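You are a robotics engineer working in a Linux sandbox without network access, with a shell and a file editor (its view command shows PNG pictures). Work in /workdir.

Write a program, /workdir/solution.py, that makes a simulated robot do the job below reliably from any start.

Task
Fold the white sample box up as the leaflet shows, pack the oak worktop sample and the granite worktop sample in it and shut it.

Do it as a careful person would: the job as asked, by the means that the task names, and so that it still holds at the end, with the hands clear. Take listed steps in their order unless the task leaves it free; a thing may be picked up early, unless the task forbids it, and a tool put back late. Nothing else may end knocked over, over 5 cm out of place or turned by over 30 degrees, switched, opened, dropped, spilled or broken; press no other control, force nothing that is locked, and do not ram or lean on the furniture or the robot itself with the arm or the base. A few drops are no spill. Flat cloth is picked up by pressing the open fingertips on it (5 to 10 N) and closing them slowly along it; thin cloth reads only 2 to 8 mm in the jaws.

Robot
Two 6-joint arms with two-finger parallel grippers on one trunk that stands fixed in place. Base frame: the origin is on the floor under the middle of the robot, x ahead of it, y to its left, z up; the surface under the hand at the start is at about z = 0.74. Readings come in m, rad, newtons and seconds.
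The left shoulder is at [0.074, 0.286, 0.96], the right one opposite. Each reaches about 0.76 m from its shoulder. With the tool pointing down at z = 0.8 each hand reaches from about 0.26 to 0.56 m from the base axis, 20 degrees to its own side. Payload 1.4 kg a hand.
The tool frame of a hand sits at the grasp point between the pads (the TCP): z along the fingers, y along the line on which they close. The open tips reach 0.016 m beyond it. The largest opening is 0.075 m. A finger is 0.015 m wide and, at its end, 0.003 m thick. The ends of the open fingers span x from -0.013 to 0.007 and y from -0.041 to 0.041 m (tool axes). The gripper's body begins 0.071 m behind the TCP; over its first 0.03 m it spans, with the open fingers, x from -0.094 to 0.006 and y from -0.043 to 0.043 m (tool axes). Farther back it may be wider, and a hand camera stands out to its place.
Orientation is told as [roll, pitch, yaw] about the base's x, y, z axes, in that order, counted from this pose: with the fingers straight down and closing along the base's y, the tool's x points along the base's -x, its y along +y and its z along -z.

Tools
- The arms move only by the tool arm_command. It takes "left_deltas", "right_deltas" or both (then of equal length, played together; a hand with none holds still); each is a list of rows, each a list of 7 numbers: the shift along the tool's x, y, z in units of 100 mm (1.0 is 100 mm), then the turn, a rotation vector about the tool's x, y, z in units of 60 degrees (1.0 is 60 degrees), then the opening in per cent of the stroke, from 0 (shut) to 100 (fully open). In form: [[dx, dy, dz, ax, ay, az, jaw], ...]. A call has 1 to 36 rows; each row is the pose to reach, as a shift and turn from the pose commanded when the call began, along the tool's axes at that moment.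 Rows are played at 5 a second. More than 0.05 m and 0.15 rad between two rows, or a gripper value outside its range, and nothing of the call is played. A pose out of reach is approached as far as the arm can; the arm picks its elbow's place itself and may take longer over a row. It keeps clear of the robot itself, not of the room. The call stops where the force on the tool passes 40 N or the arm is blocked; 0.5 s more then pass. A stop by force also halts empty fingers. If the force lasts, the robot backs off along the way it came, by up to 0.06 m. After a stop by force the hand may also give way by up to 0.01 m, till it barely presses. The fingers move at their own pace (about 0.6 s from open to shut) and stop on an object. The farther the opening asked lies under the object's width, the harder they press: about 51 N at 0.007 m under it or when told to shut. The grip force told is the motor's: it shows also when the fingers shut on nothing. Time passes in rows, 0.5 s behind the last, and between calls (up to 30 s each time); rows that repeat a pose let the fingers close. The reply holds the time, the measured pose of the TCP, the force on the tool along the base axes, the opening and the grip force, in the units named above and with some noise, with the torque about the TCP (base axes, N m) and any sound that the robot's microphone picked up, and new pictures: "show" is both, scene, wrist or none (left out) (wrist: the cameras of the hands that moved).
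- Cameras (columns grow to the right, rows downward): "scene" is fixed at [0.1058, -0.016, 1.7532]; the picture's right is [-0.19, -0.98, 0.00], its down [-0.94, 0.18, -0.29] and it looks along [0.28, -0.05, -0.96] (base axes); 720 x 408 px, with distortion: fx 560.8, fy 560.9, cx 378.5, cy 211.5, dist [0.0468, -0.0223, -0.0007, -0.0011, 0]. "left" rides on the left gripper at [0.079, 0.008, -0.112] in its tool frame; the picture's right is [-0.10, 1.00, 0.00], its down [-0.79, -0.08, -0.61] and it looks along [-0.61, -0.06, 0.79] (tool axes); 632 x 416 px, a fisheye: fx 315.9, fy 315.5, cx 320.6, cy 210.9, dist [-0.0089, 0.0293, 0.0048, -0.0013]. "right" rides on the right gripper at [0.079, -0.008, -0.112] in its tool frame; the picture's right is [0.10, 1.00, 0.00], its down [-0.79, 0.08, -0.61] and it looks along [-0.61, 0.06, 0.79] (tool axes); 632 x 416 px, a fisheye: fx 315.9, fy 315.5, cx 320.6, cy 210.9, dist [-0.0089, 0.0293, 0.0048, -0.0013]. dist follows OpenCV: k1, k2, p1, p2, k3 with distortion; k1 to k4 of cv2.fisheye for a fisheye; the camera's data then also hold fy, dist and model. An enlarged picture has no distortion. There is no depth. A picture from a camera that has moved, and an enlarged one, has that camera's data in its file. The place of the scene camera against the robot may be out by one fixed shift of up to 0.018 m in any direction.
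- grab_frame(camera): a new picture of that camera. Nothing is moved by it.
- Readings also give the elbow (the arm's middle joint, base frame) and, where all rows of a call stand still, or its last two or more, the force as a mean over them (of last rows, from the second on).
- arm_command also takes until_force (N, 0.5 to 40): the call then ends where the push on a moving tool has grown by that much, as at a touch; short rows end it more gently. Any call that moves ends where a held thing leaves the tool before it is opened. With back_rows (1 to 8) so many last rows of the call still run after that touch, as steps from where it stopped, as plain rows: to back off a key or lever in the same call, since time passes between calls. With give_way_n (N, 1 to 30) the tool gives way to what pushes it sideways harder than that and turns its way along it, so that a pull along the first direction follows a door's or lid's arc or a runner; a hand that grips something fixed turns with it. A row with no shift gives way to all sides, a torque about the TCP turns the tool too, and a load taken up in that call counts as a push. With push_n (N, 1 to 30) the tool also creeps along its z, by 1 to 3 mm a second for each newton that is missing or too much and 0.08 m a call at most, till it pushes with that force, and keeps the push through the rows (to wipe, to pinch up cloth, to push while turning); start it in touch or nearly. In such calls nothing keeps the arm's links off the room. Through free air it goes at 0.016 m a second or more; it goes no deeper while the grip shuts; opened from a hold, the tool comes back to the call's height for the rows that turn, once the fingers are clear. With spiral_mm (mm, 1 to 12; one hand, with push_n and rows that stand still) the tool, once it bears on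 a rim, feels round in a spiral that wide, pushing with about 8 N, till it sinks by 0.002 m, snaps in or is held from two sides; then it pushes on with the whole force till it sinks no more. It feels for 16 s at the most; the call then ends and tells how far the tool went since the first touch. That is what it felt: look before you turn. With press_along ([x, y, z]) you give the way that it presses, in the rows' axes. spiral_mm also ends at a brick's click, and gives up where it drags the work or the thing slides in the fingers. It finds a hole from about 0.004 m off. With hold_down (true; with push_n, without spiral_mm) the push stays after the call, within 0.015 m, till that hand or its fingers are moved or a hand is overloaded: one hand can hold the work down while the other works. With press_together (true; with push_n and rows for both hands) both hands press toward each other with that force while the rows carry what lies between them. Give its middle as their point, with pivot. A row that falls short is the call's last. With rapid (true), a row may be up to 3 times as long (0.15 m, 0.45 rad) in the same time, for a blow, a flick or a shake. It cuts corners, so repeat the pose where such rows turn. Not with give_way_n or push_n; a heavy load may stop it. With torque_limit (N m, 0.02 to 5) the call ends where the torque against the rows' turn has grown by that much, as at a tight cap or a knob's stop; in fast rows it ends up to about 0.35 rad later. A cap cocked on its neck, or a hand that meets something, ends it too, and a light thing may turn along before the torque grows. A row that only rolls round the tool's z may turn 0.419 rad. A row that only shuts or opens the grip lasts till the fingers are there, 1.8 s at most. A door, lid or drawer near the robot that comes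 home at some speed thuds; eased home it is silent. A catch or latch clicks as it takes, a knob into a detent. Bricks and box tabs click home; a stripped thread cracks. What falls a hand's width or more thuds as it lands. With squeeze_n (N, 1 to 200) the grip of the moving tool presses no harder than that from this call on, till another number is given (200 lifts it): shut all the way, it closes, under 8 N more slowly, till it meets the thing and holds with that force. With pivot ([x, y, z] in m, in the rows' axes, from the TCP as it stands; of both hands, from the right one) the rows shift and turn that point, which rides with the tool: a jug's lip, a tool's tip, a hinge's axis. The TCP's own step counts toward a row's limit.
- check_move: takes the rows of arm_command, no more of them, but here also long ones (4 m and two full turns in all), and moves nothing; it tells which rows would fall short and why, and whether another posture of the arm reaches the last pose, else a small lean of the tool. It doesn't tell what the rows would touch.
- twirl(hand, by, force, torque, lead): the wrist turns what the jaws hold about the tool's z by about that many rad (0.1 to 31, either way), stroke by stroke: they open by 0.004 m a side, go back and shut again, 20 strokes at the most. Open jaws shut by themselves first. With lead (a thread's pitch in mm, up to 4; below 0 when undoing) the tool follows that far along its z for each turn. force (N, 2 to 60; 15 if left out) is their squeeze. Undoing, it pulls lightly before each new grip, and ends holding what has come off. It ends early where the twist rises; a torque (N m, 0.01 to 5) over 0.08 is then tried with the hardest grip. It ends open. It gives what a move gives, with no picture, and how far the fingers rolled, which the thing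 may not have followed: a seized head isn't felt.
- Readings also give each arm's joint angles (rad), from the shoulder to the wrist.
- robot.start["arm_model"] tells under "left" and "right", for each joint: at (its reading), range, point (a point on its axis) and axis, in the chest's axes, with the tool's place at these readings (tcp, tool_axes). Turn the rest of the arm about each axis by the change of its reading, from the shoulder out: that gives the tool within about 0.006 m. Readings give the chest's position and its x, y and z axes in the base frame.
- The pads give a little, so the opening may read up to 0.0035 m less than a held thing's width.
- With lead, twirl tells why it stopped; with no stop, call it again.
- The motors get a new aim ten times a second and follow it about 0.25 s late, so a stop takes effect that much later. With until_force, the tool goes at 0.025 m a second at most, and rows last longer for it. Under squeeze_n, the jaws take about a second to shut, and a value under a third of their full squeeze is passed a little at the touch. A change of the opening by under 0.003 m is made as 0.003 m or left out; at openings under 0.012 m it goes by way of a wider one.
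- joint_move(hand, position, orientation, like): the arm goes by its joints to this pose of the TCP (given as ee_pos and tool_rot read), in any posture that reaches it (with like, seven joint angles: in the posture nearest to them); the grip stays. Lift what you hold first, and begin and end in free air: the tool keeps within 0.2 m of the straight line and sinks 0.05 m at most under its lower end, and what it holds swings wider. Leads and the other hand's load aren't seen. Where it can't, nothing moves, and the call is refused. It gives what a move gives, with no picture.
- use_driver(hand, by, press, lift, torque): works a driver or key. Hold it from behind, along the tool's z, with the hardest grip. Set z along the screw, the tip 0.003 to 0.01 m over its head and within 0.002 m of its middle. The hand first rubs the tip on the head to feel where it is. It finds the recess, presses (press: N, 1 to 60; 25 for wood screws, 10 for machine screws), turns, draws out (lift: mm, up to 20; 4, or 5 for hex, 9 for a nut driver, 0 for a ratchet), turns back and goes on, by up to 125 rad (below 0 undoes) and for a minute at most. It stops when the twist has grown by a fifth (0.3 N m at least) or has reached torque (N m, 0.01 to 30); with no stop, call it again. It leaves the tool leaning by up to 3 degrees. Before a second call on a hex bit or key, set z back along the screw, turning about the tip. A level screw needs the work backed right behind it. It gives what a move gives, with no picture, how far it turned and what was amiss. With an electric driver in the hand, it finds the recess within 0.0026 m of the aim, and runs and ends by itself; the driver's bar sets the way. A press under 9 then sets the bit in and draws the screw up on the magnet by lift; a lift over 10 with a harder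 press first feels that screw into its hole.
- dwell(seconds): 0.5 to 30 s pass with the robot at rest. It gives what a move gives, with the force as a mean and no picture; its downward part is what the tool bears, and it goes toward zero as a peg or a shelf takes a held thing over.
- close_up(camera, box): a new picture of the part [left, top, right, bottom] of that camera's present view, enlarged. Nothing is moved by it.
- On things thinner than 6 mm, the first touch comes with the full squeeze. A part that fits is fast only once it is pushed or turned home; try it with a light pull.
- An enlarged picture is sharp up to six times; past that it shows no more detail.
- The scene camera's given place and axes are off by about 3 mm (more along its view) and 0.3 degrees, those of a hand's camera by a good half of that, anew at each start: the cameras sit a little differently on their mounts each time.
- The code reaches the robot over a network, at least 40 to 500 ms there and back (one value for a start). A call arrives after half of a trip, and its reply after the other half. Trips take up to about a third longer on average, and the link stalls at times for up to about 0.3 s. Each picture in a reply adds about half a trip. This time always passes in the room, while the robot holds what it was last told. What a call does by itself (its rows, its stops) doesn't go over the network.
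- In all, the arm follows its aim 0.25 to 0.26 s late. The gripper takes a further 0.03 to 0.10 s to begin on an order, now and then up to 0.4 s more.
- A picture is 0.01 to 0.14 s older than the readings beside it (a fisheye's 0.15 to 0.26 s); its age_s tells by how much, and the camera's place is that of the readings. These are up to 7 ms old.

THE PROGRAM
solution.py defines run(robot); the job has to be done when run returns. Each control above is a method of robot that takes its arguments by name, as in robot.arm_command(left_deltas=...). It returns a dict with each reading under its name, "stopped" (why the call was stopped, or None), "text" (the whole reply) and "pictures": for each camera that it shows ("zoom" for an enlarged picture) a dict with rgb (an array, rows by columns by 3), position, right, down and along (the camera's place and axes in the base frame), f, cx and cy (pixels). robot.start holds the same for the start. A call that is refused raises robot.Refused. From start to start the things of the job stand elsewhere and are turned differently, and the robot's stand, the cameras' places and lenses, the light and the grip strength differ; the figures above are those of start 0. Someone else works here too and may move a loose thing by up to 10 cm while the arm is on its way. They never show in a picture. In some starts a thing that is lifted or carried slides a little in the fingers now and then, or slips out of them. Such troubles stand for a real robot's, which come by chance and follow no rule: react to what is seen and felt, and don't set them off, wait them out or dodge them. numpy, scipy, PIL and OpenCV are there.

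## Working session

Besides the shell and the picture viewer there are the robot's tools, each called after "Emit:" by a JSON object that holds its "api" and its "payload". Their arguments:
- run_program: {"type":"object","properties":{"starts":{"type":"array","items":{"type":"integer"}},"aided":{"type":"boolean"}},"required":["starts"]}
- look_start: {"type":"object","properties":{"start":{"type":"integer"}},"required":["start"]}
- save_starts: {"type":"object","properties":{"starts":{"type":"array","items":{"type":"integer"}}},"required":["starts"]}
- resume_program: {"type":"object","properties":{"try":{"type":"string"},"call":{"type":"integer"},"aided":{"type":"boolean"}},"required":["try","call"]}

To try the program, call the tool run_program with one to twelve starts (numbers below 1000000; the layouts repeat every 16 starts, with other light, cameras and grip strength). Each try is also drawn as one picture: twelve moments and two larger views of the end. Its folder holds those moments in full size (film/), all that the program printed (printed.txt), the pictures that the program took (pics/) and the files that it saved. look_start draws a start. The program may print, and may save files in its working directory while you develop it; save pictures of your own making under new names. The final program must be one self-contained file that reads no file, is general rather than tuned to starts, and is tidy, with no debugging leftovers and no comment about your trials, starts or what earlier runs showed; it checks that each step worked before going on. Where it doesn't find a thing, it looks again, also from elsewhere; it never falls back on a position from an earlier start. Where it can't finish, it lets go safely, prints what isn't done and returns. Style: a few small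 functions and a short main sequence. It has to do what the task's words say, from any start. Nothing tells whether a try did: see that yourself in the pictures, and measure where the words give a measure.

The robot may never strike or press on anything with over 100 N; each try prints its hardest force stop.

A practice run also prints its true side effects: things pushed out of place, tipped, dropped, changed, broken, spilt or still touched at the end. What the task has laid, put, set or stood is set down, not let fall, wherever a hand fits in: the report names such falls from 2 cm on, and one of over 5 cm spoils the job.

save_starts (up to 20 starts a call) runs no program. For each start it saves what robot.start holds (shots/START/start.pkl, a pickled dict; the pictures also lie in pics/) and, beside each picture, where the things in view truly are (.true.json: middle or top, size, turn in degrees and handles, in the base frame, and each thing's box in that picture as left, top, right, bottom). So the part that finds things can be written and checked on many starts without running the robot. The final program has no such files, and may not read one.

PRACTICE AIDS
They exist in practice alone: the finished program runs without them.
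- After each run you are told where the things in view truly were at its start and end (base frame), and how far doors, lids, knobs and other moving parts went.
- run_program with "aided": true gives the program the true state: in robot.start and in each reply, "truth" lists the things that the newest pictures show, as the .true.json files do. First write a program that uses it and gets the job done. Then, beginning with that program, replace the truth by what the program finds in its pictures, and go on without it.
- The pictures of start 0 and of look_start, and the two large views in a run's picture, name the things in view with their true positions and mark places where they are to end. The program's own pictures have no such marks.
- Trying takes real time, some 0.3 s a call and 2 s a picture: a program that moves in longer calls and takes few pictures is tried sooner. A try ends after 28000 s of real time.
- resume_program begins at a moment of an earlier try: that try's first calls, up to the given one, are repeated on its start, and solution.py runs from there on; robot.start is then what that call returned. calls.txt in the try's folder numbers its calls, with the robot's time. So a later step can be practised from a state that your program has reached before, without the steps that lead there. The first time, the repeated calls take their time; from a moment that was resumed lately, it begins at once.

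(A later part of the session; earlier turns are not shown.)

```bash
cd /workdir/dev; cat lib2.py lib3.py lib4.py
```

```text
def rect(x0,x1,y0,y1): return [(x0,y0),(x1,y0),(x1,y1),(x0,y1)]
def mirror(P): return P+[(-x,y) for x,y in P[::-1]]
PANELS={'floor':(None,0,(0,0),rect(-86.4,86.4,-76.5,76.7)),
 'front':('floor',76.5,(0,-1),rect(-88.5,88.5,-125.5,-76.5)),'top':('front',125.5,(0,-1),rect(-83.5,83.5,-132.3,-125.5)),
 'inner':('top',132.3,(0,-1),mirror([(31,-181),(34,-184),(63,-184),(66,-181),(81.5,-181),(83.5,-132.3)])),
 'back':('floor',76.7,(0,1),rect(-87.5,87.5,76.7,125.7)),'lid':('back',125.7,(0,1),rect(-83,83,125.7,268.7)),
 'flap':('lid',268.7,(0,1),mirror([(78,268.7),(78,271.5),(66,312)]))}
for s_,n_ in((-1,'l'),(1,'r')):
    sx=lambda P:[(s_*x,y) for x,y in P]
    PANELS[n_+'s']=('floor',86.4,(s_,0),sx(rect(86.4,136.5,-74.5,74.5)))
    PANELS[n_+'fe']=(n_+'s',73.3,(0,-1),sx([(90,-73.3),(90,-134),(124,-134),(134.5,-114),(134.5,-73.3)]))
    PANELS[n_+'be']=(n_+'s',73.3,(0,1),sx([(90,73.3),(134.5,73.3),(134.5,112),(124,131),(90,131)]))
    PANELS[n_+'w']=('lid',82.1,(s_,0),sx([(82.1,133.5),(90,134.5),(100,141),(110,154),(124,178),(124,249),(82.1,264)]))
NAMES={'left side':'ls','right side':'rs','left front ear':'lfe','right front ear':'rfe','left back ear':'lbe','right back ear':'rbe','front wall':'front','wall top':'top','inner wall':'inner','back wall':'back','lid':'lid','lid flap':'flap','left lid wing':'lw','right lid wing':'rw'}
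MID=0.0014
def panel(g,name,ang=None):
    ang=g.mem.setdefault('ang',{}) if ang is None else ang
    par,dist,u,_=PANELS[name]
    if par is None: return g.B,g.C+UP*MID
    R,p=panel(g,par,ang);u=np.r_[u,0.];h=u*dist*1e-3;Q=rv(np.cross(u,UP)*D(ang.get(name,0)))
    return R@Q,p+R@(h-Q@h)
def rim(P,step=8):
    P=np.array(P,float);return np.vstack([np.linspace(a,b,int(np.linalg.norm(b-a)/step)+1,endpoint=False) for a,b in zip(P,np.roll(P,-1,0))])*1e-3
RIMS={k:np.c_[rim(v[3]),np.zeros(len(rim(v[3])))] for k,v in PANELS.items()}
def cloud(g,**ang):
    ang=dict(g.mem.setdefault('ang',{}),**ang);out=[]
    for k in PANELS:
        R,p=panel(g,k,ang);out.append(RIMS[k]@R.T+p)
    P=np.vstack(out);return P[P[:,2]>TABLE+0.006]
HAND=np.array([[-94,-43,-101,6,43,-71],[-85,-62,-145,0,62,-101],[55,-24,-145,103,24,-100],[-80,-38,-240,-8,38,-145]])*1e-3
CORN=np.array([[b[3*i],b[1+3*j],b[2+3*k]] for b in HAND for i in(0,1) for j in(0,1) for k in(0,1)])
FING=np.vstack([HAND,np.array([[-15,-43,-25,7,43,16],[-45,-50,-71,7,50,-25]])*1e-3])
def clearance(g,p,R,pts,HAND=HAND):
    c=CORN@R.T+p;m=c[:,2].min()-TABLE
    m=min(m,np.maximum(c[:,0]-0.165,c[:,2]-0.9).min(),(g.mem.get('foot',9)+0.25*(c[:,2]-TABLE)-c[:,0]).min())
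    if len(pts):
        q=((pts-p)@R)[:,None];m=min(m,np.maximum(HAND[:,:3]-q,q-HAND[:,3:]).max(2).min())
    return m
BALLS=np.array([[-5,0,0,20],[-20,0,-40,35],[-15,0,-100,45],[-70,0,-100,45],[-44,0,-130,58],[-44,0,-190,45],[79,0,-115,32],[30,0,-120,30]])*1e-3
def balls(h,t):
    p,R,P=fk(h,t,True)
    return np.vstack([np.c_[BALLS[:,:3]@R.T+p,BALLS[:,3]],np.c_[np.linspace(P[3],P[2],6),np.full(6,0.042)],np.r_[P[4]+0.06*jac(h,t)[3:,4],0.04]])
def body(a):
    t=ik(a.h,*a.cmd[:2]);return np.vstack([balls(a.h,x) for x in (a.joints(),t) if x is not None])
def apart(A,B): return (np.linalg.norm(A[:,None,:3]-B[:,:3],axis=2)-A[:,None,3]-B[:,3]).min()
def rate(g,a,poses,busy=None):
    m=c=9
    for p,R,pts in poses:
        t=ik(a.h,p-a.shift,R)
        if t is None: return -9,-9
        t=t-a.off;m=min(m,np.minimum(t-LIM[:,0],LIM[:,1]-t).min(),(t[2]+1.33)*0.4)
        if m<0: return m,-9
        c=min(c,clearance(g,p,R,pts))
        if busy is not None: c=min(c,apart(balls(a.h,t),busy)*0.6)
    return m,c
def strength(a,p,R):
    t=ik(a.h,p,R)
    if t is None: return 0
    J=jac(a.h,t)[:3];return 0.185/np.linalg.norm((J/KP)@J[2])
def best(g,options,tag='',busy=None):
    top=None;busy={a.h:body(other(a)) if busy is None else None if busy is False else busy for a in (g.L,g.R)}
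    for a,key,cost,poses in options:
        if top is not None and 2-cost<top[0]: continue
        m,c=rate(g,a,poses,busy[a.h]);s=min(m/0.25,1)+min(c/0.02,1)-cost-(9 if m<0.05 or c<0.002 else 0)
        if top is None or s>top[0]: top=(s,a,key,m,c)
    if top[0]<0.5: print(f' plan {tag} {top[1].h} {top[2]} m {top[3]:.2f} c {top[4]*1e3:.0f}')
    if top[0]<-5: raise ValueError('no plan '+tag)
    return top[1],top[2]
def go(a,p,R,f=(0,0,TIP),jaw=None):
    g=a.g;p=np.array(p,float)-R@np.array(f,float);t1=a.solve(p,R);t0=a.joints();pts=cloud(g);jaw=a.cmd[2] if jaw is None else jaw
    U=np.linspace(0,1,int(np.abs(t1-t0).max()/0.1)+3)[1:];low=min(p[2],a.pose()[0][2],0.87)-0.01;top=None;busy=body(other(a))
    for bump in (0,0.1,0.2,0.35,0.5):
        T=[np.clip(t0+(t1-t0)*u-np.sin(np.pi*u)*bump*np.array([0,1,0,-0.5,0,0]),LIM[:,0]+0.03,LIM[:,1]-0.03) for u in U]
        P=[fk(a.h,t+a.off) for t in T];c=sum(min(clearance(g,q,Q,pts,FING),0.02,q[2]-low+0.02,apart(balls(a.h,t),busy)) for (q,Q),t in zip(P,T))
        if top is None or c>top[0]+0.004: top=(c,T)
    rows=[];prev=a.cmd
    for t in top[1]:
        r=fk(a.h,t);w=logR(r[1]@prev[1].T);n=int(max(1,np.ceil(np.linalg.norm(r[0]-prev[0])/0.048),np.ceil(np.linalg.norm(w)/0.145)))
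        rows+=[(prev[0]+(r[0]-prev[0])*i/n,rv(w*i/n)@prev[1],jaw) for i in range(1,n+1)];prev=r
    a.aim=(p,R);a.F=np.zeros(3);a.sg=np.zeros(6)
    g.play({a:rows},squeeze_n=200)
    if np.abs(a.joints()-t1).max()>D(1.6): print(' resync',np.degrees(a.joints()-t1));a.jump(p,R,(0,0,0))
def park(a):
    s=SGN[a.h];p=np.array([0.27,0.36*s,0.97])
    if np.linalg.norm(a.pose()[0]-p)>0.04: go(a,p,DOWN,(0,0,0))
def other(a): return a.g.L if a.h=='right' else a.g.R
def see(g,tag='',cam='scene',quiet=False):
    r=g.rec(g.r.grab_frame(camera=cam));T=tr(r);b=T.get('box');s='';ang=g.mem.setdefault('ang',{})
    if b:
        y0=np.degrees(np.arctan2(g.B[1,0],g.B[0,0]));dy=(b['yaw']-y0+90)%180-90
        s=f"moved {1e3*g.B.T@(np.array(b['centre'])-g.C)} {dy:.0f}"+(f" tilt {b['tilt']}" if b['tilt'] else '')
        if not quiet: g.C=np.r_[b['centre'][:2],TABLE];g.B=Rz(D(y0+dy))
    new={NAMES[k]:t['now'] for k,t in T.items() if k in NAMES}
    print(f'[{g.n}]',tag,s,' '.join(f'{k}={v:.1f}' for k,v in new.items() if abs(v-ang.get(k,0))>1))
    if not quiet: ang.update(new);g.mark()
    return T
def bend(name,t): return {'top':t/2,'inner':t/2} if name=='top' else {name:t}
def angle(g,name): return sum(g.mem['ang'].get(k,0) for k in bend(name,0))
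def ratchet(g,name,L,goal,along,base=None,ph1=35,dmax=52,dbg=False,hold=3,ph0=-3.5,sq=9,fb=15,fl=2.5):
    """one stroke of a fold with one finger standing on the panel's flat parent"""
    par,dist,u2,_=PANELS[name];u=g.V(*u2,0);ax=np.cross(u,UP);th0=angle(g,name)
    flat=th0<6;d=min(dmax,70-L*np.cos(D(th0)));s0=L*np.sin(D(th0))+1.5
    reach=(s0+d*np.sin(D(ph1)))/L;last=reach>1.15
    th1=goal if last else min(goal,ph1+np.degrees(np.arcsin(min(reach,1))))
    gap=lambda th,ph:min(75,d*np.cos(D(ph))+L*np.cos(D(th-ph))+1.5)
    thm=min(th1,ph1+90);path=[(th0+(thm-th0)*k,ph1*k) for k in np.linspace(0,1,8)]
    if not last: path=[(min(th1,ph+np.degrees(np.arcsin(min(1,(s0+d*np.sin(D(ph)))/L)))),ph) for _,ph in path]
    path=[(th,ph,gap(th,ph)) for th,ph in path];r=d*np.sin(D(ph1))
    for t in np.linspace(thm,th1,int((th1-thm)/7)+2)[1:]:
        x,z=d+r*np.cos(D(t))+1.4*np.sin(D(t)),r*np.sin(D(t))-1.4*np.cos(D(t))-1.4
        path.append((t,np.degrees(np.arctan2(z,x)),np.hypot(x,z)) if t>ph1+90 else path[-1])
    def setup(y,be,flip):
        Rt=lambda ph:rv(ax*D(ph))@rv(u*D(be))@frame(-UP,flip*ax)
        sy=np.sign(Rt(0)[:,1]@u);fx=-0.003+0.008*np.clip(-Rt(0)[2,0]*8,-1,1)
        return g.C+u*(dist-d)*1e-3+g.V(*np.abs(u2[::-1]),0)*y*1e-3+UP*0.003,Rt,lambda o:np.array([fx,-sy*(o*5e-4+0.001),TIP])
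    clouds=[cloud(g,**bend(name,t)) for t in (th0,path[3][0],thm,th1)]
    def options():
        for y in along:
            for be in (0,-10,10,-20,20,-30,30):
                for flip in (1,-1):
                    P,Rt,fi=setup(y,be,flip);hov=UP*0.065
                    poses=[(P+h-Rt(ph)@fi(o),Rt(ph),c) for h,ph,o,c in ((hov,0,75,clouds[0]),(0,0,75,clouds[0]),(0,*path[3][1:],clouds[1]),(0,*path[7][1:],clouds[2]),(0,*path[-1][1:],clouds[3]),(UP*0.03,ph1,75,clouds[0]))]
                    for a in (g.L,g.R): yield a,(y,be,flip),max(0,22-strength(a,*poses[3][:2]))/10+abs(be)/60+abs(y-np.mean(along))/400+0.15*(g.mem.get('used')!=(a.h,flip)),poses
    a,key=best(g,options(),f'{name} d {d:.0f} to {th1:.0f}',False);P,Rt,fi=setup(*key);g.mem['used']=(a.h,key[2])
    park(other(a));f=fi(75);Fz=-UP*22;lat=-u*(fl if flat else 2)
    go(a,P+UP*0.065,Rt(ph0*flat),f,100)
    a.move([(P+UP*0.008,),(None,),(P-UP*0.005,None,None,None,3),(None,),(P,None,None,Fz*0.6,3)],f)
    if dbg: a.rp(f'down want {g.B.T@(P-g.C)*1e3}',f)
    jaw=lambda o:float(np.clip(o/0.75,0,100));bias=0 if last else fb if flat else 8
    o=gap(th0,0)
    wps=[(P,None,None,Fz,2),(P,None,jaw(o-bias),Fz+lat,1,fi(o)),(P,Rt(0.5*flat),None,Fz+lat,8 if flat else 1,fi(o))]
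    for th,ph,o in path[1:]: wps.append((P,Rt(ph),jaw(o-bias),Fz+lat*(1+(th>110)),1,fi(o)))
    wps+=[(P,None,None,Fz+lat,hold if th1>100 else 2,fi(o)),(P,Rt(ph1),jaw(path[7][2]),Fz,3,fi(path[7][2])),(P,None,100,Fz*0.6,4,f),(P,None,100,Fz*0.3,2,f),(P,None,100,None,2,f),(P+UP*0.06,None,None,None,2,f)]
    for w in ((wps[:3],wps[3:6],wps[6:10],wps[10:]) if dbg>1 else (wps,)):
        g.play({a:a.rows(w,f)},squeeze_n=24 if last else sq if flat else 9);f=w[-1][5]
        if dbg>1: a.rp('',f);see(g,cam=a.h,quiet=True)
    see(g,'free')
def crease(g,name,L,rest,goal,along,**kw):
    for i in range(6):
        if angle(g,name)>rest: return
        ratchet(g,name,L,goal,along,**kw)

def hold(a,spots,force,away,avoid=None,lat=0,bes=(15,25,35,0)):
    """press the blank down with the shut fingers, leaning towards `away`"""
    g=a.g;pts=cloud(g);az=np.arctan2(away[1],away[0]);b=other(a)
    busy=body(b) if avoid is None else np.vstack([balls(b.h,b.solve(p,R)) for p,R in avoid])
    def setup(i,turn,be,spin):
        w=Rz(az+D(turn))[:,0];R=frame(-UP*np.cos(D(be))-w*np.sin(D(be)),w)@Rz(D(spin))
        return g.W(*spots[i]),R,np.array([-0.003+0.008*np.clip(-R[2,0]*8,-1,1),0.003*np.clip(-R[2,1]*8,-1,1),TIP])
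    def options():
        for i in range(len(spots)):
            for be in bes:
                for turn in (0,-30,30,-60,60):
                    for spin in (0,90,180,270):
                        P,R,f=setup(i,turn,be,spin)
                        yield a,(i,turn,be,spin),abs(turn)/300+abs(be-bes[0])/150+max(0,force*1.5-strength(a,P-R@f,R))/10+i*0.05,[(P+UP*h-R@f,R,pts) for h in (0,0.07)]
    _,key=best(g,options(),'hold',busy);P,R,f=setup(*key);force=min(force,0.65*strength(a,P-R@f,R))
    go(a,P+UP*0.075,R,f,0)
    a.move([(P+UP*0.008,),(None,),(P-UP*0.005,None,None,None,3),(None,),(P,None,None,-UP*force,3),(P,None,None,-UP*force+lat)],f)
def unhold(a,dz=0.08):
    p,R=a.pose();a.aim=(p,R);a.move([(p,None,None,None,4),(p,),(p+UP*dz,)],(0,0,0))
def grip_pose(g,name,ang,spot,into,be,flip):
    R,p=panel(g,name,dict(g.mem['ang'],**ang));z=Rz(D(be))@np.r_[into,0.]
    return R@np.r_[spot,0]*1e-3+p,R@frame(z,flip*np.cross(z,UP))
def plan_grip(g,arms,name,path,spots,into,betas=(0,-15,15,-30,30),back=0.045,bias=lambda be,flip:0,busy=None):
    clouds=[cloud(g,**k) for k in path]
    def options():
        for spot in spots:
            for be in betas:
                for flip in (1,-1):
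                    P=[grip_pose(g,name,k,spot,into,be,flip)+(c,) for k,c in zip(path,clouds)]
                    P+=[(p-R[:,2]*back,R,c) for p,R,c in (P[0],P[-1])]
                    for a in arms: yield a,(spot,be,flip),abs(be)/60+bias(be,flip),P
    a,(spot,be,flip)=best(g,options(),name,busy)
    return a,lambda **ang:grip_pose(g,name,ang,spot,into,be,flip)
def take(a,p,R,jaw=40,back=0.045,squeeze=200):
    O=(0,0,0);hi=p-R[:,2]*back
    if R[2,2]>-0.8: go(a,hi+UP*0.04,R,O,jaw)
    else: go(a,hi,R,O,jaw)
    a.move([(hi,),(p,R,None,None,3),(None,),(None,None,0),(None,None,0,None,3)],O,squeeze_n=squeeze)
def ear(g,a,name,goal=160,wait=0):
    side,dist,u,_=PANELS[name];s=-1 if name[0]=='l' else 1;rest=0.6*(goal-15)
    for lead in (0,14,28):
        th0=g.mem['ang'].get(name,0)+lead
        path=[{name:t,side:89} for t in (*np.linspace(th0,goal,6),rest)]
        try: _,G0=plan_grip(g,[a],name,path,[(s*130,u[1]*(dist+44))],(-s,0),bias=lambda be,flip:0.3*(flip*s*u[1]>0));break
        except ValueError:
            if lead==28: raise
    G=lambda t:G0(**{name:t,side:89})
    take(a,*G(th0),jaw=50+lead*1.6);O=(0,0,0)
    a.move([G(t)+(None,-UP*1.5) for t in np.linspace(th0,goal,12)[1:]]+[(None,None,None,-UP*1.5,4)],O)
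    p,R=G(rest)
    a.move([G(t) for t in np.linspace(goal,rest,5)[1:]]+[(None,None,36),(None,None,36,None,2),(p-R[:,2]*0.05,)],O)
    see(g,'free')
def drag(a,spots,shift):
    g=a.g;hold(a,spots,6,g.V(0,SGN[a.h],0));p,R=a.aim;d=np.r_[shift,0.];F=-UP*6+unit(d)*2.8
    a.move([(p,R,None,F,2),(p+d,R,None,F,4),(None,None,None,F,2)],(0,0,0));unhold(a);see(g,'dragged')
def tip_up(g,a,spots,dz=0.028):
    _,G=plan_grip(g,[a],'ls',[{}],[(-127,y) for y in spots],(1,0),betas=(0,-15,15,-30,30))
    p,R=G();take(a,p,R,50)
    a.move([(p+UP*dz,R,None,UP*0.6,4)],(0,0,0));return p,R
def set_down(a,p,R):
    a.move([(p,R,None,None,4),(None,None,40),(None,None,40,None,2),(p-R[:,2]*0.06,)],(0,0,0))
MY=0.2
def snd(r):
    s=[l[:200] for l in r['text'].split('\n') if 'sound' in l.lower() or 'click' in l.lower() or 'heard' in l.lower()]
    if s: print(s,[k for k in r if 'sound' in k])
def crease_front(g,a):
    O=(0,0,0);u=g.V(0,1,0);b=other(a)
    key=lambda f,t,i,*_:dict(front=f,top=t,inner=i)
    path=[(14,10,6,0,1),(20,25,8,0.3,4),(26,50,8,0,5),(26,75,8,0,4),(22,102,8,0,2),(40,84,6,2,2),(60,66,3,3.5,2),(84,50,0,4.5,3),(46,54,0,0,0)]
    _,G=plan_grip(g,[a],'inner',[key(*path[k]) for k in (0,2,4,7,8)],[(0,-175)],(0,1),betas=(0,-12,12,-25,25),busy=False)
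    p,R=G(**key(*path[0]));sy=np.sign(R[2,1]);low=lambda o:np.array([-0.003,-sy*(o*5e-4+0.002),TIP]);E=g.W(0,-181,0);f=low(36)
    R=G(**key(0,36,0))[1]
    go(a,E-u*0.015+UP*0.05,R,f,48)
    held=tip_up(g,b,(10,30,50))
    a.move([(E-u*0.015+UP*0.006,),(None,None,None,None,2),(E+u*0.015+UP*0.006,None,None,None,4),(None,)],f);a.rp('under',f)
    set_down(b,*held);see(g,'under');hold(b,[(0,215,3),(-30,215,3)],16,u,lat=-u*2)
    p,R=G(**key(*path[0]));a.move([(p,R,0,UP*1.5,4,O),(None,None,0,UP*1.5,2,O)],f);a.rp('got',O);see(g,'held',quiet=True)
    if g.last[a.h+'_opening']<0.001: raise ValueError('missed')
    Rp,pp=panel(g,'inner',key(*path[0]));f=R.T@(Rp@[0,-0.1323,0]+pp-p)
    def wp(fr,t,i,lat,push):
        p,R=G(**key(fr,t,i))
        return p+R@f,R,None,g.V(0,np.sin(D(fr)),np.cos(D(fr)))*lat+g.V(0,np.cos(D(fr)),-np.sin(D(fr)))*push,2
    for i,j in((1,3),(3,5),(5,8)):
        a.move([wp(*k) for k in path[i:j]]+[wp(*path[j-1])],f);a.rp(path[j-1],f);see(g,'held',quiet=True)
    P,R=wp(*path[-1])[:2]
    a.move([wp(65,52,0,2,1),(P,R,0,None,2),(None,None,45),(None,None,45,None,3),(P-R[:,2]*0.05,)],f)
    see(g,'free')
def roll_over(g,a,dbg=True,ru=30,rl=23):
    u=g.V(0,1,0);X=lambda q:g.W(0,-76.7+q[0],1.4+q[1]);b=other(a);A=g.mem['ang'];f0,t0,i0=A['front'],A['top'],A['inner']
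    dr=lambda t:np.array([-np.cos(D(t)),np.sin(D(t))]);nr=lambda t:dr(t-90);jx=lambda t:dr(180-t)
    lower=lambda f:rl*dr(f)+1.5*nr(f)
    upper=lambda f,t,i:49.3*dr(f)+6.8*dr(f+t)+ru*dr(f+t+i)+1.5*nr(f+t+i)
    def both(f,t,i):
        c=upper(f,t,i)-lower(f);return lower(f),np.degrees(np.arctan2(c[1],c[0])),np.linalg.norm(c)
    _,tau,o=both(78,86,6);off=o*jx(tau)
    path=[(upper(f0,t0,i0)-off+d,tau,o,np.zeros(2)) for d in ([-25,45],[-22,0])]
    path+=[(upper(f,t,i)-off,tau,o,-n*nr(f+t+i)) for f,t,i,n in ((f0,t0,i0,0),(60,64,2,1.2),(72,75,4,3))]
    path+=[both(f,t,i)+(np.array(F),) for f,t,i,F in ((78,86,6,(1,-4.5)),(84,98,8,(2,-6.5)),(89,110,9,(2.5,-7.5)),(90,119,12,(3,-7.5)),(90,120,22,(3,-7)),(90,120,31,(3,-7)),(90,102,54,(3,-6)),(90,82,80,(3,-5)),(90,66,105,(3,-4)))]
    print([(round(p[1]),round(p[2])) for p in path[5:]])
    def setup(be,flip):
        def pose(q,tau,o,F):
            j=u*np.cos(D(tau))+UP*np.sin(D(tau));R=rv(j*D(be))@frame(u*np.sin(D(tau))-UP*np.cos(D(tau)),flip*g.V(1,0,0))
            return X(q),R,o/0.75,u*F[0]+UP*F[1],2,np.array([-0.003,-np.sign(R[:,1]@j)*o*5e-4,TIP])
        return [pose(*k) for k in path]
    pts=cloud(g,front=90,top=90,inner=90)
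    _,key=best(g,((a,(be,flip),abs(be)/60,[(w[0]-w[1]@w[5],w[1],pts) for w in setup(be,flip)]) for be in (0,-12,12,-25,25) for flip in (1,-1)),'fork')
    W=setup(*key)
    go(a,W[0][0],W[0][1],W[0][5],W[0][2])
    for i,j in ((1,6),(6,9),(9,11),(11,14)):
        snd(a.move(W[i:j]+[W[j-1]],W[i-1][5]))
        if dbg:
            a.rp(f'want {g.B.T@(W[j-1][0]-g.C)*1e3}',W[j-1][5]);T=see(g,quiet=True)
    P,R,_,F,_,f=W[-1];f0=f*[1,0.6,1];R=frame(-UP,R[:,0])
    for j,F in ((0,4),(0,10),(15,6),(24,3)):
        snd(a.move([(P,R,j,u*2-UP*F,3,f0),(P,R,j,u*2-UP*F,3,f0)],f0));a.rp('shut',f0);see(g,quiet=True)
    p,R=a.pose();a.aim=(p,R)
    a.move([(p,R,None,None,3),(p,R,70),(p,R,70,None,2),(p+UP*0.06,)],(0,0,0));see(g,'free')

O3=(0,0,0)
def clamp(g,a,press=6,xs=(0,),betas=(0,-15,15,-30,30),extra=()):
    """grip the finished front wall from above"""
    _,G=plan_grip(g,[a],'front',[{}],[(x,-125.5+12) for x in xs],(0,1),betas=betas)
    p,R=G();p=p+g.V(0,0.0034,0);take(a,p,R,45)
    a.move([(p,R,None,-UP*press,2)],O3);return p,R
def unclamp(a):
    p,R=a.pose();a.aim=(p,R);a.move([(p,R,None,None,3),(None,None,45),(None,None,45,None,2),(p-R[:,2]*0.06,)],O3)
def raise_lid(g,a,goal=60):
    rest=0.6*(goal-22);path=[dict(back=t) for t in (*np.linspace(0,goal,5),rest)];clouds=[cloud(g,**k) for k in path]
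    def options():
        for name,s in (('lw',-1),('rw',1)):
            for be in (20,35,50,60):
                for flip in (1,-1):
                    key=(name,(s*113,238),(-s,0),s*be,flip);P=[grip_pose(g,name,k,*key[1:])+(c,) for k,c in zip(path,clouds)]
                    yield a,key,abs(be-40)/100,P+[(p-R[:,2]*0.045,R,c) for p,R,c in (P[0],P[-1])]
    _,key=best(g,options(),'raise',False);G=lambda t:grip_pose(g,key[0],dict(back=t),*key[1:])
    take(a,*G(0),jaw=45);a.rp('got',O3);F=lambda t:g.V(0,-np.sin(D(t)),np.cos(D(t)))
    a.move([G(t)+(None,F(t)*1.0) for t in np.linspace(0,goal,9)[1:]]+[(None,None,None,F(goal)*1.3,2)],O3);see(g,'up',quiet=True)
    p,R=G(rest)
    a.move([G(t) for t in np.linspace(goal,rest,5)[1:]]+[(None,None,40),(None,None,40,None,2),(p-R[:,2]*0.045,)],O3)
    see(g,'free')
def lid_pusher(g,a,path,s=122):
    def pose(k,lean,x,turn,spin,off=0):
        Rp,pp=panel(g,'lid',dict(g.mem['ang'],back=k[0],lid=k[1]));w=Rz(D(turn))@g.V(0,-1,0)
        R=frame(-UP*np.cos(D(lean))+w*np.sin(D(lean)),np.cross(w,UP))@Rz(D(spin));n=Rp[:,2];c=R.T@n
        return pp+Rp@np.array([x,125.7+s,-1.4-off])*1e-3,R,np.array([-0.003+0.008*np.clip(c[0]*8,-1,1),0.003*np.clip(c[1]*8,-1,1),TIP]),n
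    lean=lambda k:np.interp(k[0]+k[1],(40,90,180),(72,62,30))
    clouds=[cloud(g,back=k[0],lid=k[1]) for k in path]
    def options():
        for turn in (0,20,35):
            for spin in (0,90,180,270):
                P=[pose(k,lean(k),0,turn,spin) for k in path]
                yield a,(0,turn,spin),abs(turn-20)/100,[(p-R@f,R,c) for (p,R,f,n),c in zip(P,clouds)]
    _,key=best(g,options(),'push',False);return lambda k,off=0:pose(k,lean(k),*key,off)
def push_lid(g,a,path,dbg=0,end=True):
    G=lid_pusher(g,a,path);u=g.V(0,1,0)
    p,Q,f,n=G(path[0],15);go(a,p+u*0.06,Q,f,0);a.move([(p,)],f);W=[]
    for k in path[1:]:
        p,Q,f2,n=G(k);W+=[(p,Q,None,n*2,3,f2)]
        if (dbg and k[1]>dbg) or k==path[-1]: a.move(W+[W[-1][:4]+(1,f2)],f);f=f2;W=[];a.rp(k,f);see(g,quiet=True)
    return G,f
def pack(g,a,c,yaw,x):
    pts=cloud(g);c=np.array(c);goal=g.W(x,4,13.5);y1=np.arctan2(g.B[1,0],g.B[0,0])+np.pi/2
    def setup(k,j,be):
        T=rv([0,D(be),0])@DOWN;return Rz(D(yaw)+k*np.pi)@T,Rz(y1+j*np.pi)@T
    def options():
        for k in (0,1):
            for j in (0,1):
                for be in (0,-15,15,-30,30):
                    R0,R1=setup(k,j,be)
                    yield a,(k,j,be),abs(be)/60+np.linalg.norm(logR(R0@R1.T))/10,[(p+UP*h,R,pts) for p,R in ((c,R0),(goal,R1)) for h in (0.008,0.075)]
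    _,key=best(g,options(),'pack');R0,R1=setup(*key);h=UP*0.009
    go(a,c+UP*0.06,R0,O3,100);a.move([(c+h,None,None,None,3),(None,),(None,None,0),(None,None,0,None,2)],O3,squeeze_n=200);a.rp('got',O3)
    w=UP*(2.7 if a.h=='right' else 0.7)
    a.move([(c+UP*0.075,None,None,w),(goal+UP*0.075,R1,None,w),(None,None,None,w,1),(goal+h+UP*0.01,None,None,w),(goal+h-UP*0.003,None,None,-UP,3),(None,None,84),(None,None,84,None,2),(goal+UP*0.1,)],O3,step=0.025)
def close_lid(g,L,R,dbg=True):
    u=g.V(0,1,0);A=g.mem['ang'];T=np.array([-0.003,0,TIP]);W=g.W;l0=56
    hold(R,[(0,-75,52)],10,-u,bes=(50,))
    G,f=push_lid(g,L,[(A['back'],0),(50,0),(70,0),(90,0),(90,20),(90,42)]);X=L.aim[1][:,0]
    def fork(l,s=60,up=0,gap=0.5,F=0,n=3,wide=None):
        Rp,pp=panel(g,'lid',dict(back=90,lid=l));a=pp+Rp@np.array([0,125.7+s,-1.4])*1e-3;j=a-W(0,78.1+gap,38+up);o=np.linalg.norm(j) if wide is None else wide
        x=g.V(1,0,0)*np.sign(g.V(1,0,0)@X);z=np.cross(x,j);Q=frame(z*-np.sign(z[2]),x)
        return a,Q,min(100,o/0.00075),Rp[:,2]*2.5-u*F,n,np.array([-0.003,np.sign(Q[:,1]@j)*min(o,0.075)/2,TIP])
    w=[fork(50,100,30,wide=0.02),fork(l0,60,20,wide=0.075),fork(l0,wide=0.075),fork(l0)];L.move(w,f);f=w[-1][5];L.rp('fork',f);see(g)
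    def spot(l,t,r=30,off=0):
        Rp,pp=panel(g,'flap',dict(back=90,lid=l,flap=t));return pp+Rp@np.array([0,268.7+r,-1.4-off])*1e-3
    Q=R.aim[1];t0=A['flap'];p=spot(l0,t0,30,12)
    R.move([(W(0,-78,54),Q,None,None,3),(W(0,-115,70),),(p-u*0.03,),(p,)],T)
    steps=[(l0,spot(l0,t0),0),(l0,spot(l0,t0+20),1.5),(l0,spot(l0,90),3),(l0,spot(l0,104),4),(64,W(0,-54,80),4),(71,W(0,-56,67),4),(78,W(0,-58,59),4),(80,W(0,-76,60),0)]
    for part in (steps[:4],steps[4:5],steps[5:6],steps[6:7],steps[7:]):
        w=[fork(l,F=k,n=4) for l,_,k in part]
        g.play({L:L.rows(w,f),R:R.rows([(p,None,None,u*k,4) for _,p,k in part],T)});f=w[-1][5];R.rp('',T);see(g,quiet=True)
    R.move([(W(0,-110,75),)],T);see(g)
    p,Q=L.pose();L.move([(p+Q@f+UP*0.01+u*0.005,None,100),(p+Q@f+UP*0.06,)],f);see(g,'let go')
    hold(L,[(0,-50,66)],1,u);f=T;L.move([(W(0,-52,51),None,None,-UP*6,5),(None,None,None,-UP*12,4)],f);see(g,'pressed',quiet=True)
    unhold(L,0.12);see(g);g.rec(g.r.dwell(seconds=20));see(g)
```

```bash
cd /workdir/dev; for f in e9.py f1.py f2.py f3.py f4.py f5.py g1.py g2.py; do echo "== $f"; cat $f; done; echo; cat fake.py t1.py v0.py; ls ../runs | tail -30 | tr '\n' ' '
```

```text
== e9.py
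def run(robot):
    g = Rig(robot); rng=np.random.default_rng(1); out=[]
    T=tr(robot.start)['box']; C=np.r_[T['centre'][:2],0.74]
    g.jmove('left',[0.3,0.5,0.95],DOWN)
    h='right'
    while len(out)<45:
        yaw=rng.uniform(-1.6,2.4); z=unit([rng.uniform(-0.2,0.7),rng.uniform(-0.4,0.7),-1])
        R=frame(z,[-np.cos(yaw),-np.sin(yaw),0]); p=C+[rng.uniform(-0.1,0.04),rng.uniform(-0.1,0.15),rng.uniform(0.06,0.2)]
        if margin(h,p,R)<0.1 or (p+R@[0.079,0,-0.112])[2]<0.85: continue
        try: jm(g,h,p,R,f=(0,0,0))
        except robot.Refused: continue
        g.go(h,n=1)
        r=g.rec(robot.grab_frame(camera=h),'grab'); out.append((g.last,r['pictures'][h]))
    pickle.dump(out,open('cal.pkl','wb'))
== f1.py
def run(robot):
    g=Rig(robot);true_box(g)
    home={a:np.array([0.27,0.36*SGN[a.h],0.95]) for a in (g.L,g.R)}
    g.R.jump(home[g.R],DOWN)
    for a in (g.L,g.R):
        calibrate(g,a);a.jump(home[a],DOWN)
    print(g.n);g.save()
== f2.py
def run(robot):
    g=resume(robot,'019_start1',45);W,V=g.W,g.V;L,R=g.L,g.R
    RL=g.B@frame([-0.25,-0.15,-1],[-0.3,1,0])
    L.jump(W(10,225,50),RL)
    L.move([(W(10,225,15),None,0,None,3),(W(10,225,2),None,0,[0,0,-18],3)]);L.rp('hold')
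    RR=g.B@frame([1,0,-1],[0,-1,0]); f=np.array([0,-0.0375*np.sign((RR[:,1]@V(1,0,1))),TIP-0.012])
    R.jump(W(-150,205,60),RR,f)
    R.move([(W(-150,205,10),None,100,None,2),(W(-135,205,-10),None,100,None,3),(W(-122,205,-6),None,100,None,3)],f);R.rp('down',f)
    def at(a,r=42,t=2): return W(-82-r*np.cos(D(a))-t*np.sin(D(a)),205,1.5+r*np.sin(D(a))-t*np.cos(D(a)))
    Ft=lambda a:V(np.sin(D(a)),0,np.cos(D(a)))
    ang=0;F=2
    for i in range(16):
        a=ang+8
        R.move([(at(a)+[0,0,0.005],None,None,Ft(a)*F,3)],f);R.rp((a,F),f);T=show(g,cam='right')
        new=T['left lid wing']['now']
        if new<ang+4: F+=1.5
        ang=new
        if ang>100 or F>14: break
    R.move([(at(b),None,None,None,1) for b in np.r_[np.arange(ang,-10,-10),-10,-10]],f);R.rp('back',f);show(g,cam='right')
    g.rec(robot.dwell(seconds=10));show(g,'later',cam='right')
    g.save()
== f3.py
def run(robot):
    g=resume(robot,'019_start8',45);W,V=g.W,g.V;L,R=g.L,g.R
    for s,be,flip,y in ((-1,-25,-1,-20),(1,25,1,-30)):
        th=0;name=('left' if s<0 else 'right')+' side'
        for k in range(4):
            d=20 if k==0 else min(30,70-50*np.cos(D(th)))
            T=pinch(g,R,W(s*86.4,y,0),V(s,0,0),d,28 if k<3 else 36,be,flip,th=th,end=None if th<35 else d*0.85)
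            th=T[name]['now']
        R.move([(R.pose()[0]+UP*0.05,)],(0,0,0))
    g.save()
== f4.py
FROM=('029_start8',70)
def main(g,W,V,L,R):
    th=51.8
    RR=g.B@rv([D(15),0,0])@frame(-UP,[0,-1,0]);sy=np.sign(RR[:,1]@V(-1,0,0));f=np.array([0.003,sy*0.019,TIP])
    x=-86.4-50*np.cos(D(th));z=1.5+50*np.sin(D(th))
    R.move([(W(x-8,-25,60),RR,50),(None,),(W(x-8,-25,z-17),),(W(x-2,-25,z-17),None,None,None,2)],f);R.rp('start',f)
    sweep(R,W(-86.4,-25,1.5),V(-1,0,0),UP,0.05,0.016,90,th,155,RR,f,dbg=lambda:show(g,cam='right'))
    lift(R,0.04,f);show(g,'free',cam='right')
== f5.py
FROM=('019_start8',45)
def main(g,W,V,L,R):
    a=R
    for y,be,ph in ((-40,0,10),(-20,-20,10),(20,0,25)):
        u=V(-1,0,0);ax=np.cross(u,UP);flip=-1
        Rt=lambda ph: rv(ax*D(ph))@rv(u*D(be))@frame(-UP,flip*ax)
        sy=np.sign(Rt(0)[:,1]@u);fx=0 if be==0 else 0.006*np.sign(-Rt(0)[2,0])
        fi=lambda o:np.array([fx,-sy*(o/2+0.0015),TIP])
        P=W(-65,y,3);Fz=-UP*22
        touch(a,P,Rt(-2.3),14,100,fi(0.075))
        a.move([(P,None,0,Fz,1),(P,None,0,Fz,5,fi(0.068))],fi(0.075),squeeze_n=11);o=g.last['right_opening']
        a.move([(P,Rt(ph),0,Fz,3)],fi(o));a.rp(ph,fi(o));show(g,cam='right')
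        for sq in (13,15,17,19,22,25,29):
            a.move([(P,None,0,Fz,3)],fi(o),squeeze_n=sq);print(sq,g.last['right_grasp_force'],g.last['right_opening'],g.last['right_force'])
            if g.last['right_opening']<0.05: break
        o=g.last['right_opening'];show(g,cam='right')
        a.move([(P,None,100,Fz*0.4,4,fi(0.075)),(P+UP*0.015,None,100,None,2),(P+UP*0.04,Rt(0),100,None,2)],fi(o));show(g,'free',cam='right',upd=True)
== g1.py
FROM=('070_start8',268)
def main(g,W,V,L,R):
    out=[]
    for k,(dist,d) in enumerate(((0.17,(-0.2,0.8,1)),(0.33,(-0.3,1.3,1)))):
        for a in (L,R):
            z=-unit(np.array(d)*[1,SGN[a.h],1]);T=W(0,40,20);go(a,T-z*dist,frame(z,[-1,0,0]),O3,100)
        g.rec(g.r.dwell(seconds=0.5))
        for a in (L,R):
            r=g.rec(g.r.grab_frame(camera=a.h));out.append(dict(cam=a.camera(r['pictures'][a.h]),truth=tr(r),pivot=a.pose()[0],ang=dict(g.mem['ang']),C=g.C,B=g.B,hand=a.h))
    pickle.dump(out,open('views.pkl','wb'))
== g2.py
def main(g,W,V,L,R):
    out=[]
    for k,(dist,d) in enumerate(((0.17,(-0.2,0.8,1)),(0.33,(-0.3,1.3,1)))):
        for a in (L,R):
            z=-unit(np.array(d)*[1,SGN[a.h],1]);T=W(0,40,20);go(a,T-z*dist,frame(z,[-1,0,0]),O3,100)
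        g.rec(g.r.dwell(seconds=0.5))
        for a in (L,R):
            r=g.rec(g.r.grab_frame(camera=a.h));out.append(dict(cam=a.camera(r['pictures'][a.h]),truth=tr(r),pivot=a.pose()[0],ang=dict(g.mem['ang']),C=g.C,B=g.B,hand=a.h))
    pickle.dump(out,open('views.pkl','wb'))

class Fake:
    """kinematic stand-in: goes exactly where it is told"""
    class Refused(Exception): pass
    def __init__(s,n=0):
        s.start=pickle.load(open(f'/workdir/shots/{n}/start.pkl','rb'));s.cur={k:v for k,v in s.start.items() if k!='truth'};s.cur.update(stopped=None,text='');s.calls=0;s.rows=0
    def arm_command(s,show=None,**kw):
        s.calls+=1
        for h in('left','right'):
            if h+'_deltas' in kw:
                d=np.array(kw[h+'_deltas'][-1]);R=tool_axes(s.cur[h+'_tool_rot']);s.rows+=len(kw[h+'_deltas'])
                s.cur[h+'_ee_pos']=np.array(s.cur[h+'_ee_pos'])+R@d[:3]/10;s.cur[h+'_tool_rot']=Rotation.from_matrix(R@rotation(d[3:6]*np.pi/3)@DOWN).as_euler('xyz');s.cur[h+'_opening']=max(d[6]*0.00075,0.002)
        return dict(s.cur)
    def joint_move(s,hand,position,orientation,like):
        s.calls+=1;s.cur[hand+'_ee_pos']=position;s.cur[hand+'_tool_rot']=orientation;return dict(s.cur)
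    def grab_frame(s,camera): s.calls+=1;return dict(s.cur)
    def dwell(s,seconds): s.calls+=1;return dict(s.cur)
exec(open('v0.py').read());exec(open('fake.py').read())
from geo import truth
for n in range(16):
    t=time.time();rig=Rig(Fake(n));C,yaw,T=truth(n)
    for arm in rig.arms: park(arm)
    o=[]
    for arm in rig.arms:
        v=face(arm,np.array([.43,0,TABLE]),0.45);o.append(arm.pose()[0].round(2).tolist());rig.box=Box(*C[:2],np.degrees(yaw));rig.leaflet = rig.box.surface()[:, 0].max(), -0.5, 0.5
        G=list(study_poses(arm));[travel(arm,g) for g in G];o.append(len(G));face(arm, np.array([0.43, 0.06 * arm.side, TABLE]), 0.4, (-90, -75));o.append(arm.pose()[0].round(2).tolist());park(arm)
    print(n,o,rig.robot.calls,rig.robot.rows,round(time.time()-t,1))
import pickle,numpy as np,sys,time,glob
for f in sorted(glob.glob('/workdir/src/[a-y]_*.py')): exec(compile(open(f).read(),f,'exec'))
np.set_printoptions(precision=1, suppress=True, linewidth=200)
OLD=dict(ls='near side',rs='far side',lfe='near front ear',rfe='far front ear',lbe='near back ear',rbe='far back ear',lw='near wing',rw='far wing')
def overlay(box,v):
    im=cv2.resize(v.rgb[...,::-1],None,fx=1.5,fy=1.5,interpolation=cv2.INTER_CUBIC).copy();e=visible_edges(box,v);s=support(box,v)
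    im[cv2.resize(v.free,None,fx=1.5,fy=1.5,interpolation=cv2.INTER_NEAREST)==0,0]=160
    for p,k in zip(e.pixels,s): cv2.circle(im,tuple(np.int32(((p+0.5)*1.5-0.5)*16)),14,(0,int(255*k),int(255*(1-k))),-1,cv2.LINE_AA,4)
    return im
def tile(I,cols=2,name='/tmp/a.png'):
    I=list(I)
    while len(I)%cols: I.append(I[0]*0)
    cv2.imwrite(name,np.vstack([np.hstack(I[i:i+cols]) for i in range(0,len(I),cols)]))
def load_view(d):
    fx,fy,cx,cy,k=d['lens'];rgb=cv2.imdecode(d['jpg'],1);v=View(dict(f=fx,fy=fy,cx=cx,cy=cy,dist=k,rgb=rgb),*d['mounted'],d['pivot'])
    v.free=np.unpackbits(d['free'])[:rgb.shape[0]*rgb.shape[1]].reshape(rgb.shape[:2]);v.joints,v.mount=d['joints'],d['mount'];return v
def views_of(run): return pickle.load(open(f'/workdir/runs/{run}/views.pkl','rb'))
061_start8 062_start8 063_start8 064_start8 065_start8 066_start8 067_start8 068_start8 069_start8 070_start8 071_start8 072_start8 073_start8 074_start8 075_start8 076_start8 077_start8 078_start8 079_start8 080_start8 081_start8 082_start8 083_start8 084_start8 085_start8 086_start8 087_start1 087_start12 087_start4 087_start8 
```

View /workdir/start0/pics/000_scene.png

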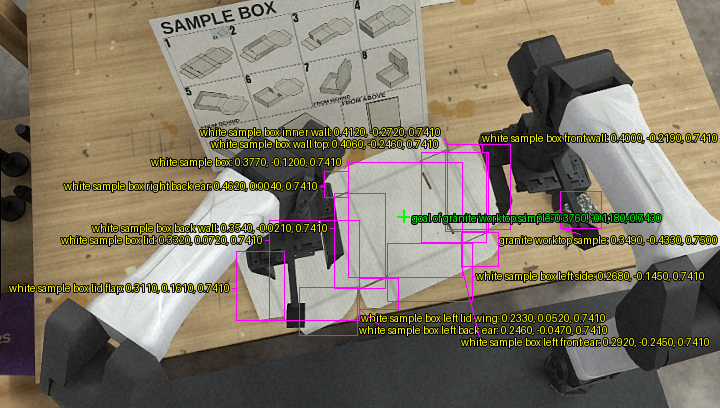

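```bash
cd /workdir/runs; ls 085_start8 | head -20; for r in 05[0-9]* 06* 07* 08[0-5]*; do echo "== $r $(tail -1 $r/calls.txt | cut -c1-30)"; done | tr '\n' ' '; echo; cat /workdir/dev/base.py | head -80; tail -25 /workdir/dev/lib.py
```

```text
calls.txt
film
film.png
log.pkl
pics
printed.txt
solution.py
== 050_start8 172 354.5 s close_up == 051_start8 173 357.5 s close_up == 052_start8 156 337.9 s arm_command == 053_start8 182 382.2 s close_up == 054_start8 182 377.9 s close_up == 055_start8 182 377.8 s close_up == 056_start8 191 386.6 s grab_frame == 057_start8 179 372.7 s grab_frame == 058_start8 195 395.6 s grab_frame == 059_start8 199 395.0 s grab_frame == 060_start8 207 414.0 s grab_frame == 061_start8 213 423.6 s grab_frame == 062_start8 186 380.2 s grab_frame == 063_start8 203 408.8 s close_up == 064_start8 202 413.1 s arm_command == 065_start8 208 436.0 s grab_frame == 066_start8 295 726.5 s grab_frame == 067_start8 254 539.7 s grab_frame == 068_start8 286 692.2 s grab_frame == 069_start8 288 618.2 s grab_frame == 070_start8 295 724.1 s grab_frame == 071_start8 297 732.9 s arm_command == 072_start8 303 750.0 s grab_frame == 073_start8 304 748.8 s grab_frame == 074_start8 304 749.2 s grab_frame == 075_start8 304 750.2 s grab_frame == 076_start8 325 813.6 s arm_command == 077_start8 339 823.8 s grab_frame == 078_start8 313 777.4 s arm_command == 079_start8 345 846.2 s grab_frame == 080_start8 355 851.2 s grab_frame == 081_start8 345 846.4 s grab_frame == 082_start8 350 852.2 s grab_frame == 083_start8 333 831.2 s grab_frame == 084_start8 336 819.5 s grab_frame == 085_start8 341 847.1 s grab_frame 
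import cv2, numpy as np, pickle
from scipy.spatial.transform import Rotation as Rot, Slerp
np.set_printoptions(precision=4, suppress=True, linewidth=200)
DOWN = np.diag([-1.0, 1.0, -1.0])
def rpy2R(r): return Rot.from_euler('xyz', r).as_matrix() @ DOWN
def R2rpy(R): return Rot.from_matrix(R @ DOWN).as_euler('xyz')
def rv(v): return Rot.from_rotvec(v).as_matrix()
def logR(R): return Rot.from_matrix(R).as_rotvec()
class Rig:
    def __init__(s, robot, cmd=None):
        s.r = robot; s.last = robot.start; s.n = 0; s.log=[]
        s.cmd = cmd or {h: s.meas(h) + (100.0,) for h in ('left', 'right')}
    def meas(s, h): return np.array(s.last[h + '_ee_pos']), rpy2R(s.last[h + '_tool_rot'])
    def rec(s, r, kind):
        s.n += 1
        if 'left_ee_pos' in r: s.last = r
        s.log.append((kind, {k:v for k,v in r.items() if k!='pictures'}, dict(s.cmd)))
        return r
    def jmove(s, h, p, R, like=None):
        kw = {} if like is None else dict(like=list(like))
        r = s.r.joint_move(hand=h, position=[float(x) for x in p], orientation=[float(x) for x in R2rpy(R)], **kw)
        s.cmd[h] = (np.array(p, float), R, s.cmd[h][2])
        return s.rec(r, 'jmove')
    def path(s, h, wps, step=0.03, astep=0.13):
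        p0, R0, j0 = s.cmd[h]; out = []
        for w in wps:
            p, R, j = w[:3]
            p = p0 if p is None else np.array(p, float); R = R0 if R is None else R; j = j0 if j is None else j
            a = logR(R @ R0.T)
            n = int(max(1, np.ceil(np.linalg.norm(p - p0) / step - 1e-6), np.ceil(np.linalg.norm(a) / astep - 1e-6), w[3] if len(w) > 3 else 1))
            for i in range(1, n + 1): out.append((p0 + (p - p0) * i / n, rv(a * i / n) @ R0, j0 + (j - j0) * i / n))
            p0, R0, j0 = p, R, j
        return out
    def play(s, paths, show='none', **kw):
        n = max(len(v) for v in paths.values())
        paths = {h: v + [v[-1]] * (n - len(v)) for h, v in paths.items()}
        for i in range(0, n, 36):
            a = {}
            for h, v in paths.items():
                p0, R0, _ = s.cmd[h]
                a[h + '_deltas'] = [[*map(float, R0.T @ (p - p0) * 10), *map(float, logR(R0.T @ R) / (np.pi / 3)), float(j)] for p, R, j in v[i:i + 36]]
            r = s.r.arm_command(show=show if i + 36 >= n else 'none', **a, **kw)
            for h, v in paths.items(): s.cmd[h] = v[i:i + 36][-1]
            s.rec(r, 'arm')
            if 'out of reach' in r['text']: print('SHORT',[l for l in r['text'].split('\n') if 'out of reach' in l])
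            if r['stopped']: print('STOPPED', r['stopped']); break
        return r
    def go(s, h, p=None, R=None, j=None, step=0.03, n=1, **kw):
        return s.play({h: s.path(h, [(p, R, j, n)], step)}, **kw)
    def rep(s, h, tag=''):
        p, R = s.meas(h); pc, Rc, _ = s.cmd[h]
        print(f"[{s.n}] {tag} {h} t={s.last['time_s']:.1f} p={p} err_mm={np.round((p-pc)*1e3,1)} rot_deg={np.round(np.degrees(logR(R@Rc.T)),1)} F={s.last[h+'_force']} open={s.last[h+'_opening']}")
    def zoom(s, P, half=0.12, cam='scene'):
        c = s.r.start['pictures']['scene'] if not hasattr(s,'sc') else s.sc
        d = np.array(P) - c['position']; z = d @ c['along']
        u, v = d @ c['right'] / z * c['f'] + c['cx'], d @ c['down'] / z * c['f'] + c['cy']
        w = half / z * c['f']
        return s.rec(s.r.close_up(camera='scene', box=[int(max(0,u - w * 1.75)), int(max(0,v - w)), int(min(719,u + w * 1.75)), int(min(407,v + w))]), 'zoom')
    def save(s): pickle.dump(s.log, open('log.pkl', 'wb'))
def Rz(a): return rv([0,0,a])
def unit(v): v=np.array(v,float); return v/np.linalg.norm(v)
def frame(z, x):
    z=unit(z); x=unit(np.array(x,float)-z*(z@np.array(x,float))); return np.c_[x,np.cross(z,x),z]
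TIP=0.016
def tr(r): return {t['name'].replace('white sample box','box').replace('box ',''):t for t in r['truth']} if isinstance(r['truth'],list) else {t['name'].replace('white sample box','box').replace('box ',''):t for t in r['truth']['things']}
def show(g, tag='', cam='scene'):
    r=g.rec(g.r.grab_frame(camera=cam),'grab'); T=tr(r)
    b=T.get('box',{})
    print(f'[{g.n}]',tag, b.get('centre'), b.get('yaw'), b.get('tilt'), {k:t['now'] for k,t in T.items() if 'now' in t and abs(t['now'])>0.6})
    return T
SGN={'left':1,'right':-1}
R00=np.array([[0,0,1.],[0,1,0],[-1,0,0]])
LIM=np.array([[-2.5,2.5],[-1.536,2.059],[-1.536,1.483],[-1.536,1.536],[-1.536,1.536],[-2.059,2.059]])
def theta(h,q):
    s=SGN[h]; return np.array([-s*q[0],q[1],q[3]-np.pi/2,q[4],s*(q[5]-np.pi/2),-s*q[6]])
def qof(h,t):
    s=SGN[h]; return [-s*t[0],t[1],0,t[2]+np.pi/2,t[3],s*t[4]+np.pi/2,-s*t[5]]
def fk(h,t,pts=False):
    R=Rz(t[0]);p=np.array([0.06,0.3*SGN[h],0.96]);P=[p]
    for d,a in (([0.02,0,0],[0,t[1],0]),([0,0,0.264],[0,t[2],0]),([0.245,0,0.06],[0,t[3],0]),([0.074,0,0],[0,0,t[4]]),([0.035,0,0],[t[5],0,0])):
        r=L-h*np.clip((s-face+20)/25,0,1)
        return A(s)@(bias+[k*D(s-max(rest,0.6*(s-10)))/r,-pre*np.clip((80-s)/30,0,1),0])
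    spot=lambda s:H+U(s)*L-U(max(s,face))*h-N(s)*t
    S=np.arange(th0-20,th1+25,0.5);PS=np.array([spot(s) for s in S]);now=th0;bias=np.zeros(3)
    for i in range(18):
        aim=min(now+ds,th1)
        a.move([(spot(s)+force(s,bias)*FLEX,R,None,force(s,bias)) for s in np.linspace(now,aim,4)[1:]],f)
        p,Q=a.pose();p=p+Q@f-force(aim,bias)*FLEX;now=S[np.argmin(np.linalg.norm(PS-p,axis=1))]
        J=jac(a.h,a.joints(),p)[:3];e=spot(aim)-p
        if dbg: print(f'   aim {aim:.0f} now {now:.0f} F {A(aim).T@force(aim,bias)} e {A(aim).T@e*1e3}',end=' ');dbg()
        if now>th1-3: break
        db=A(aim).T@(np.linalg.solve((J/KP)@J.T,e))*0.6;db*=min(1,2.5/np.linalg.norm(db))
        if now<face-20: db[1]=0
        bias=np.clip(bias*[1,0.7,0.7]+db,-6,6)
    if back:
        back=0.6*(now-10)-12
        a.move([(spot(s),R,None,force(max(s,back+12),0)*0.5) for s in np.linspace(now,back,6)[1:]],f)
    return now
FLEX=0.0004
def run(robot):
    import traceback
    g=resume(robot,*FROM) if FROM else Rig(robot)
    try: main(g,g.W,g.V,g.L,g.R)
    except Exception: print(traceback.format_exc(limit=-2)[-500:])
    g.save()
```

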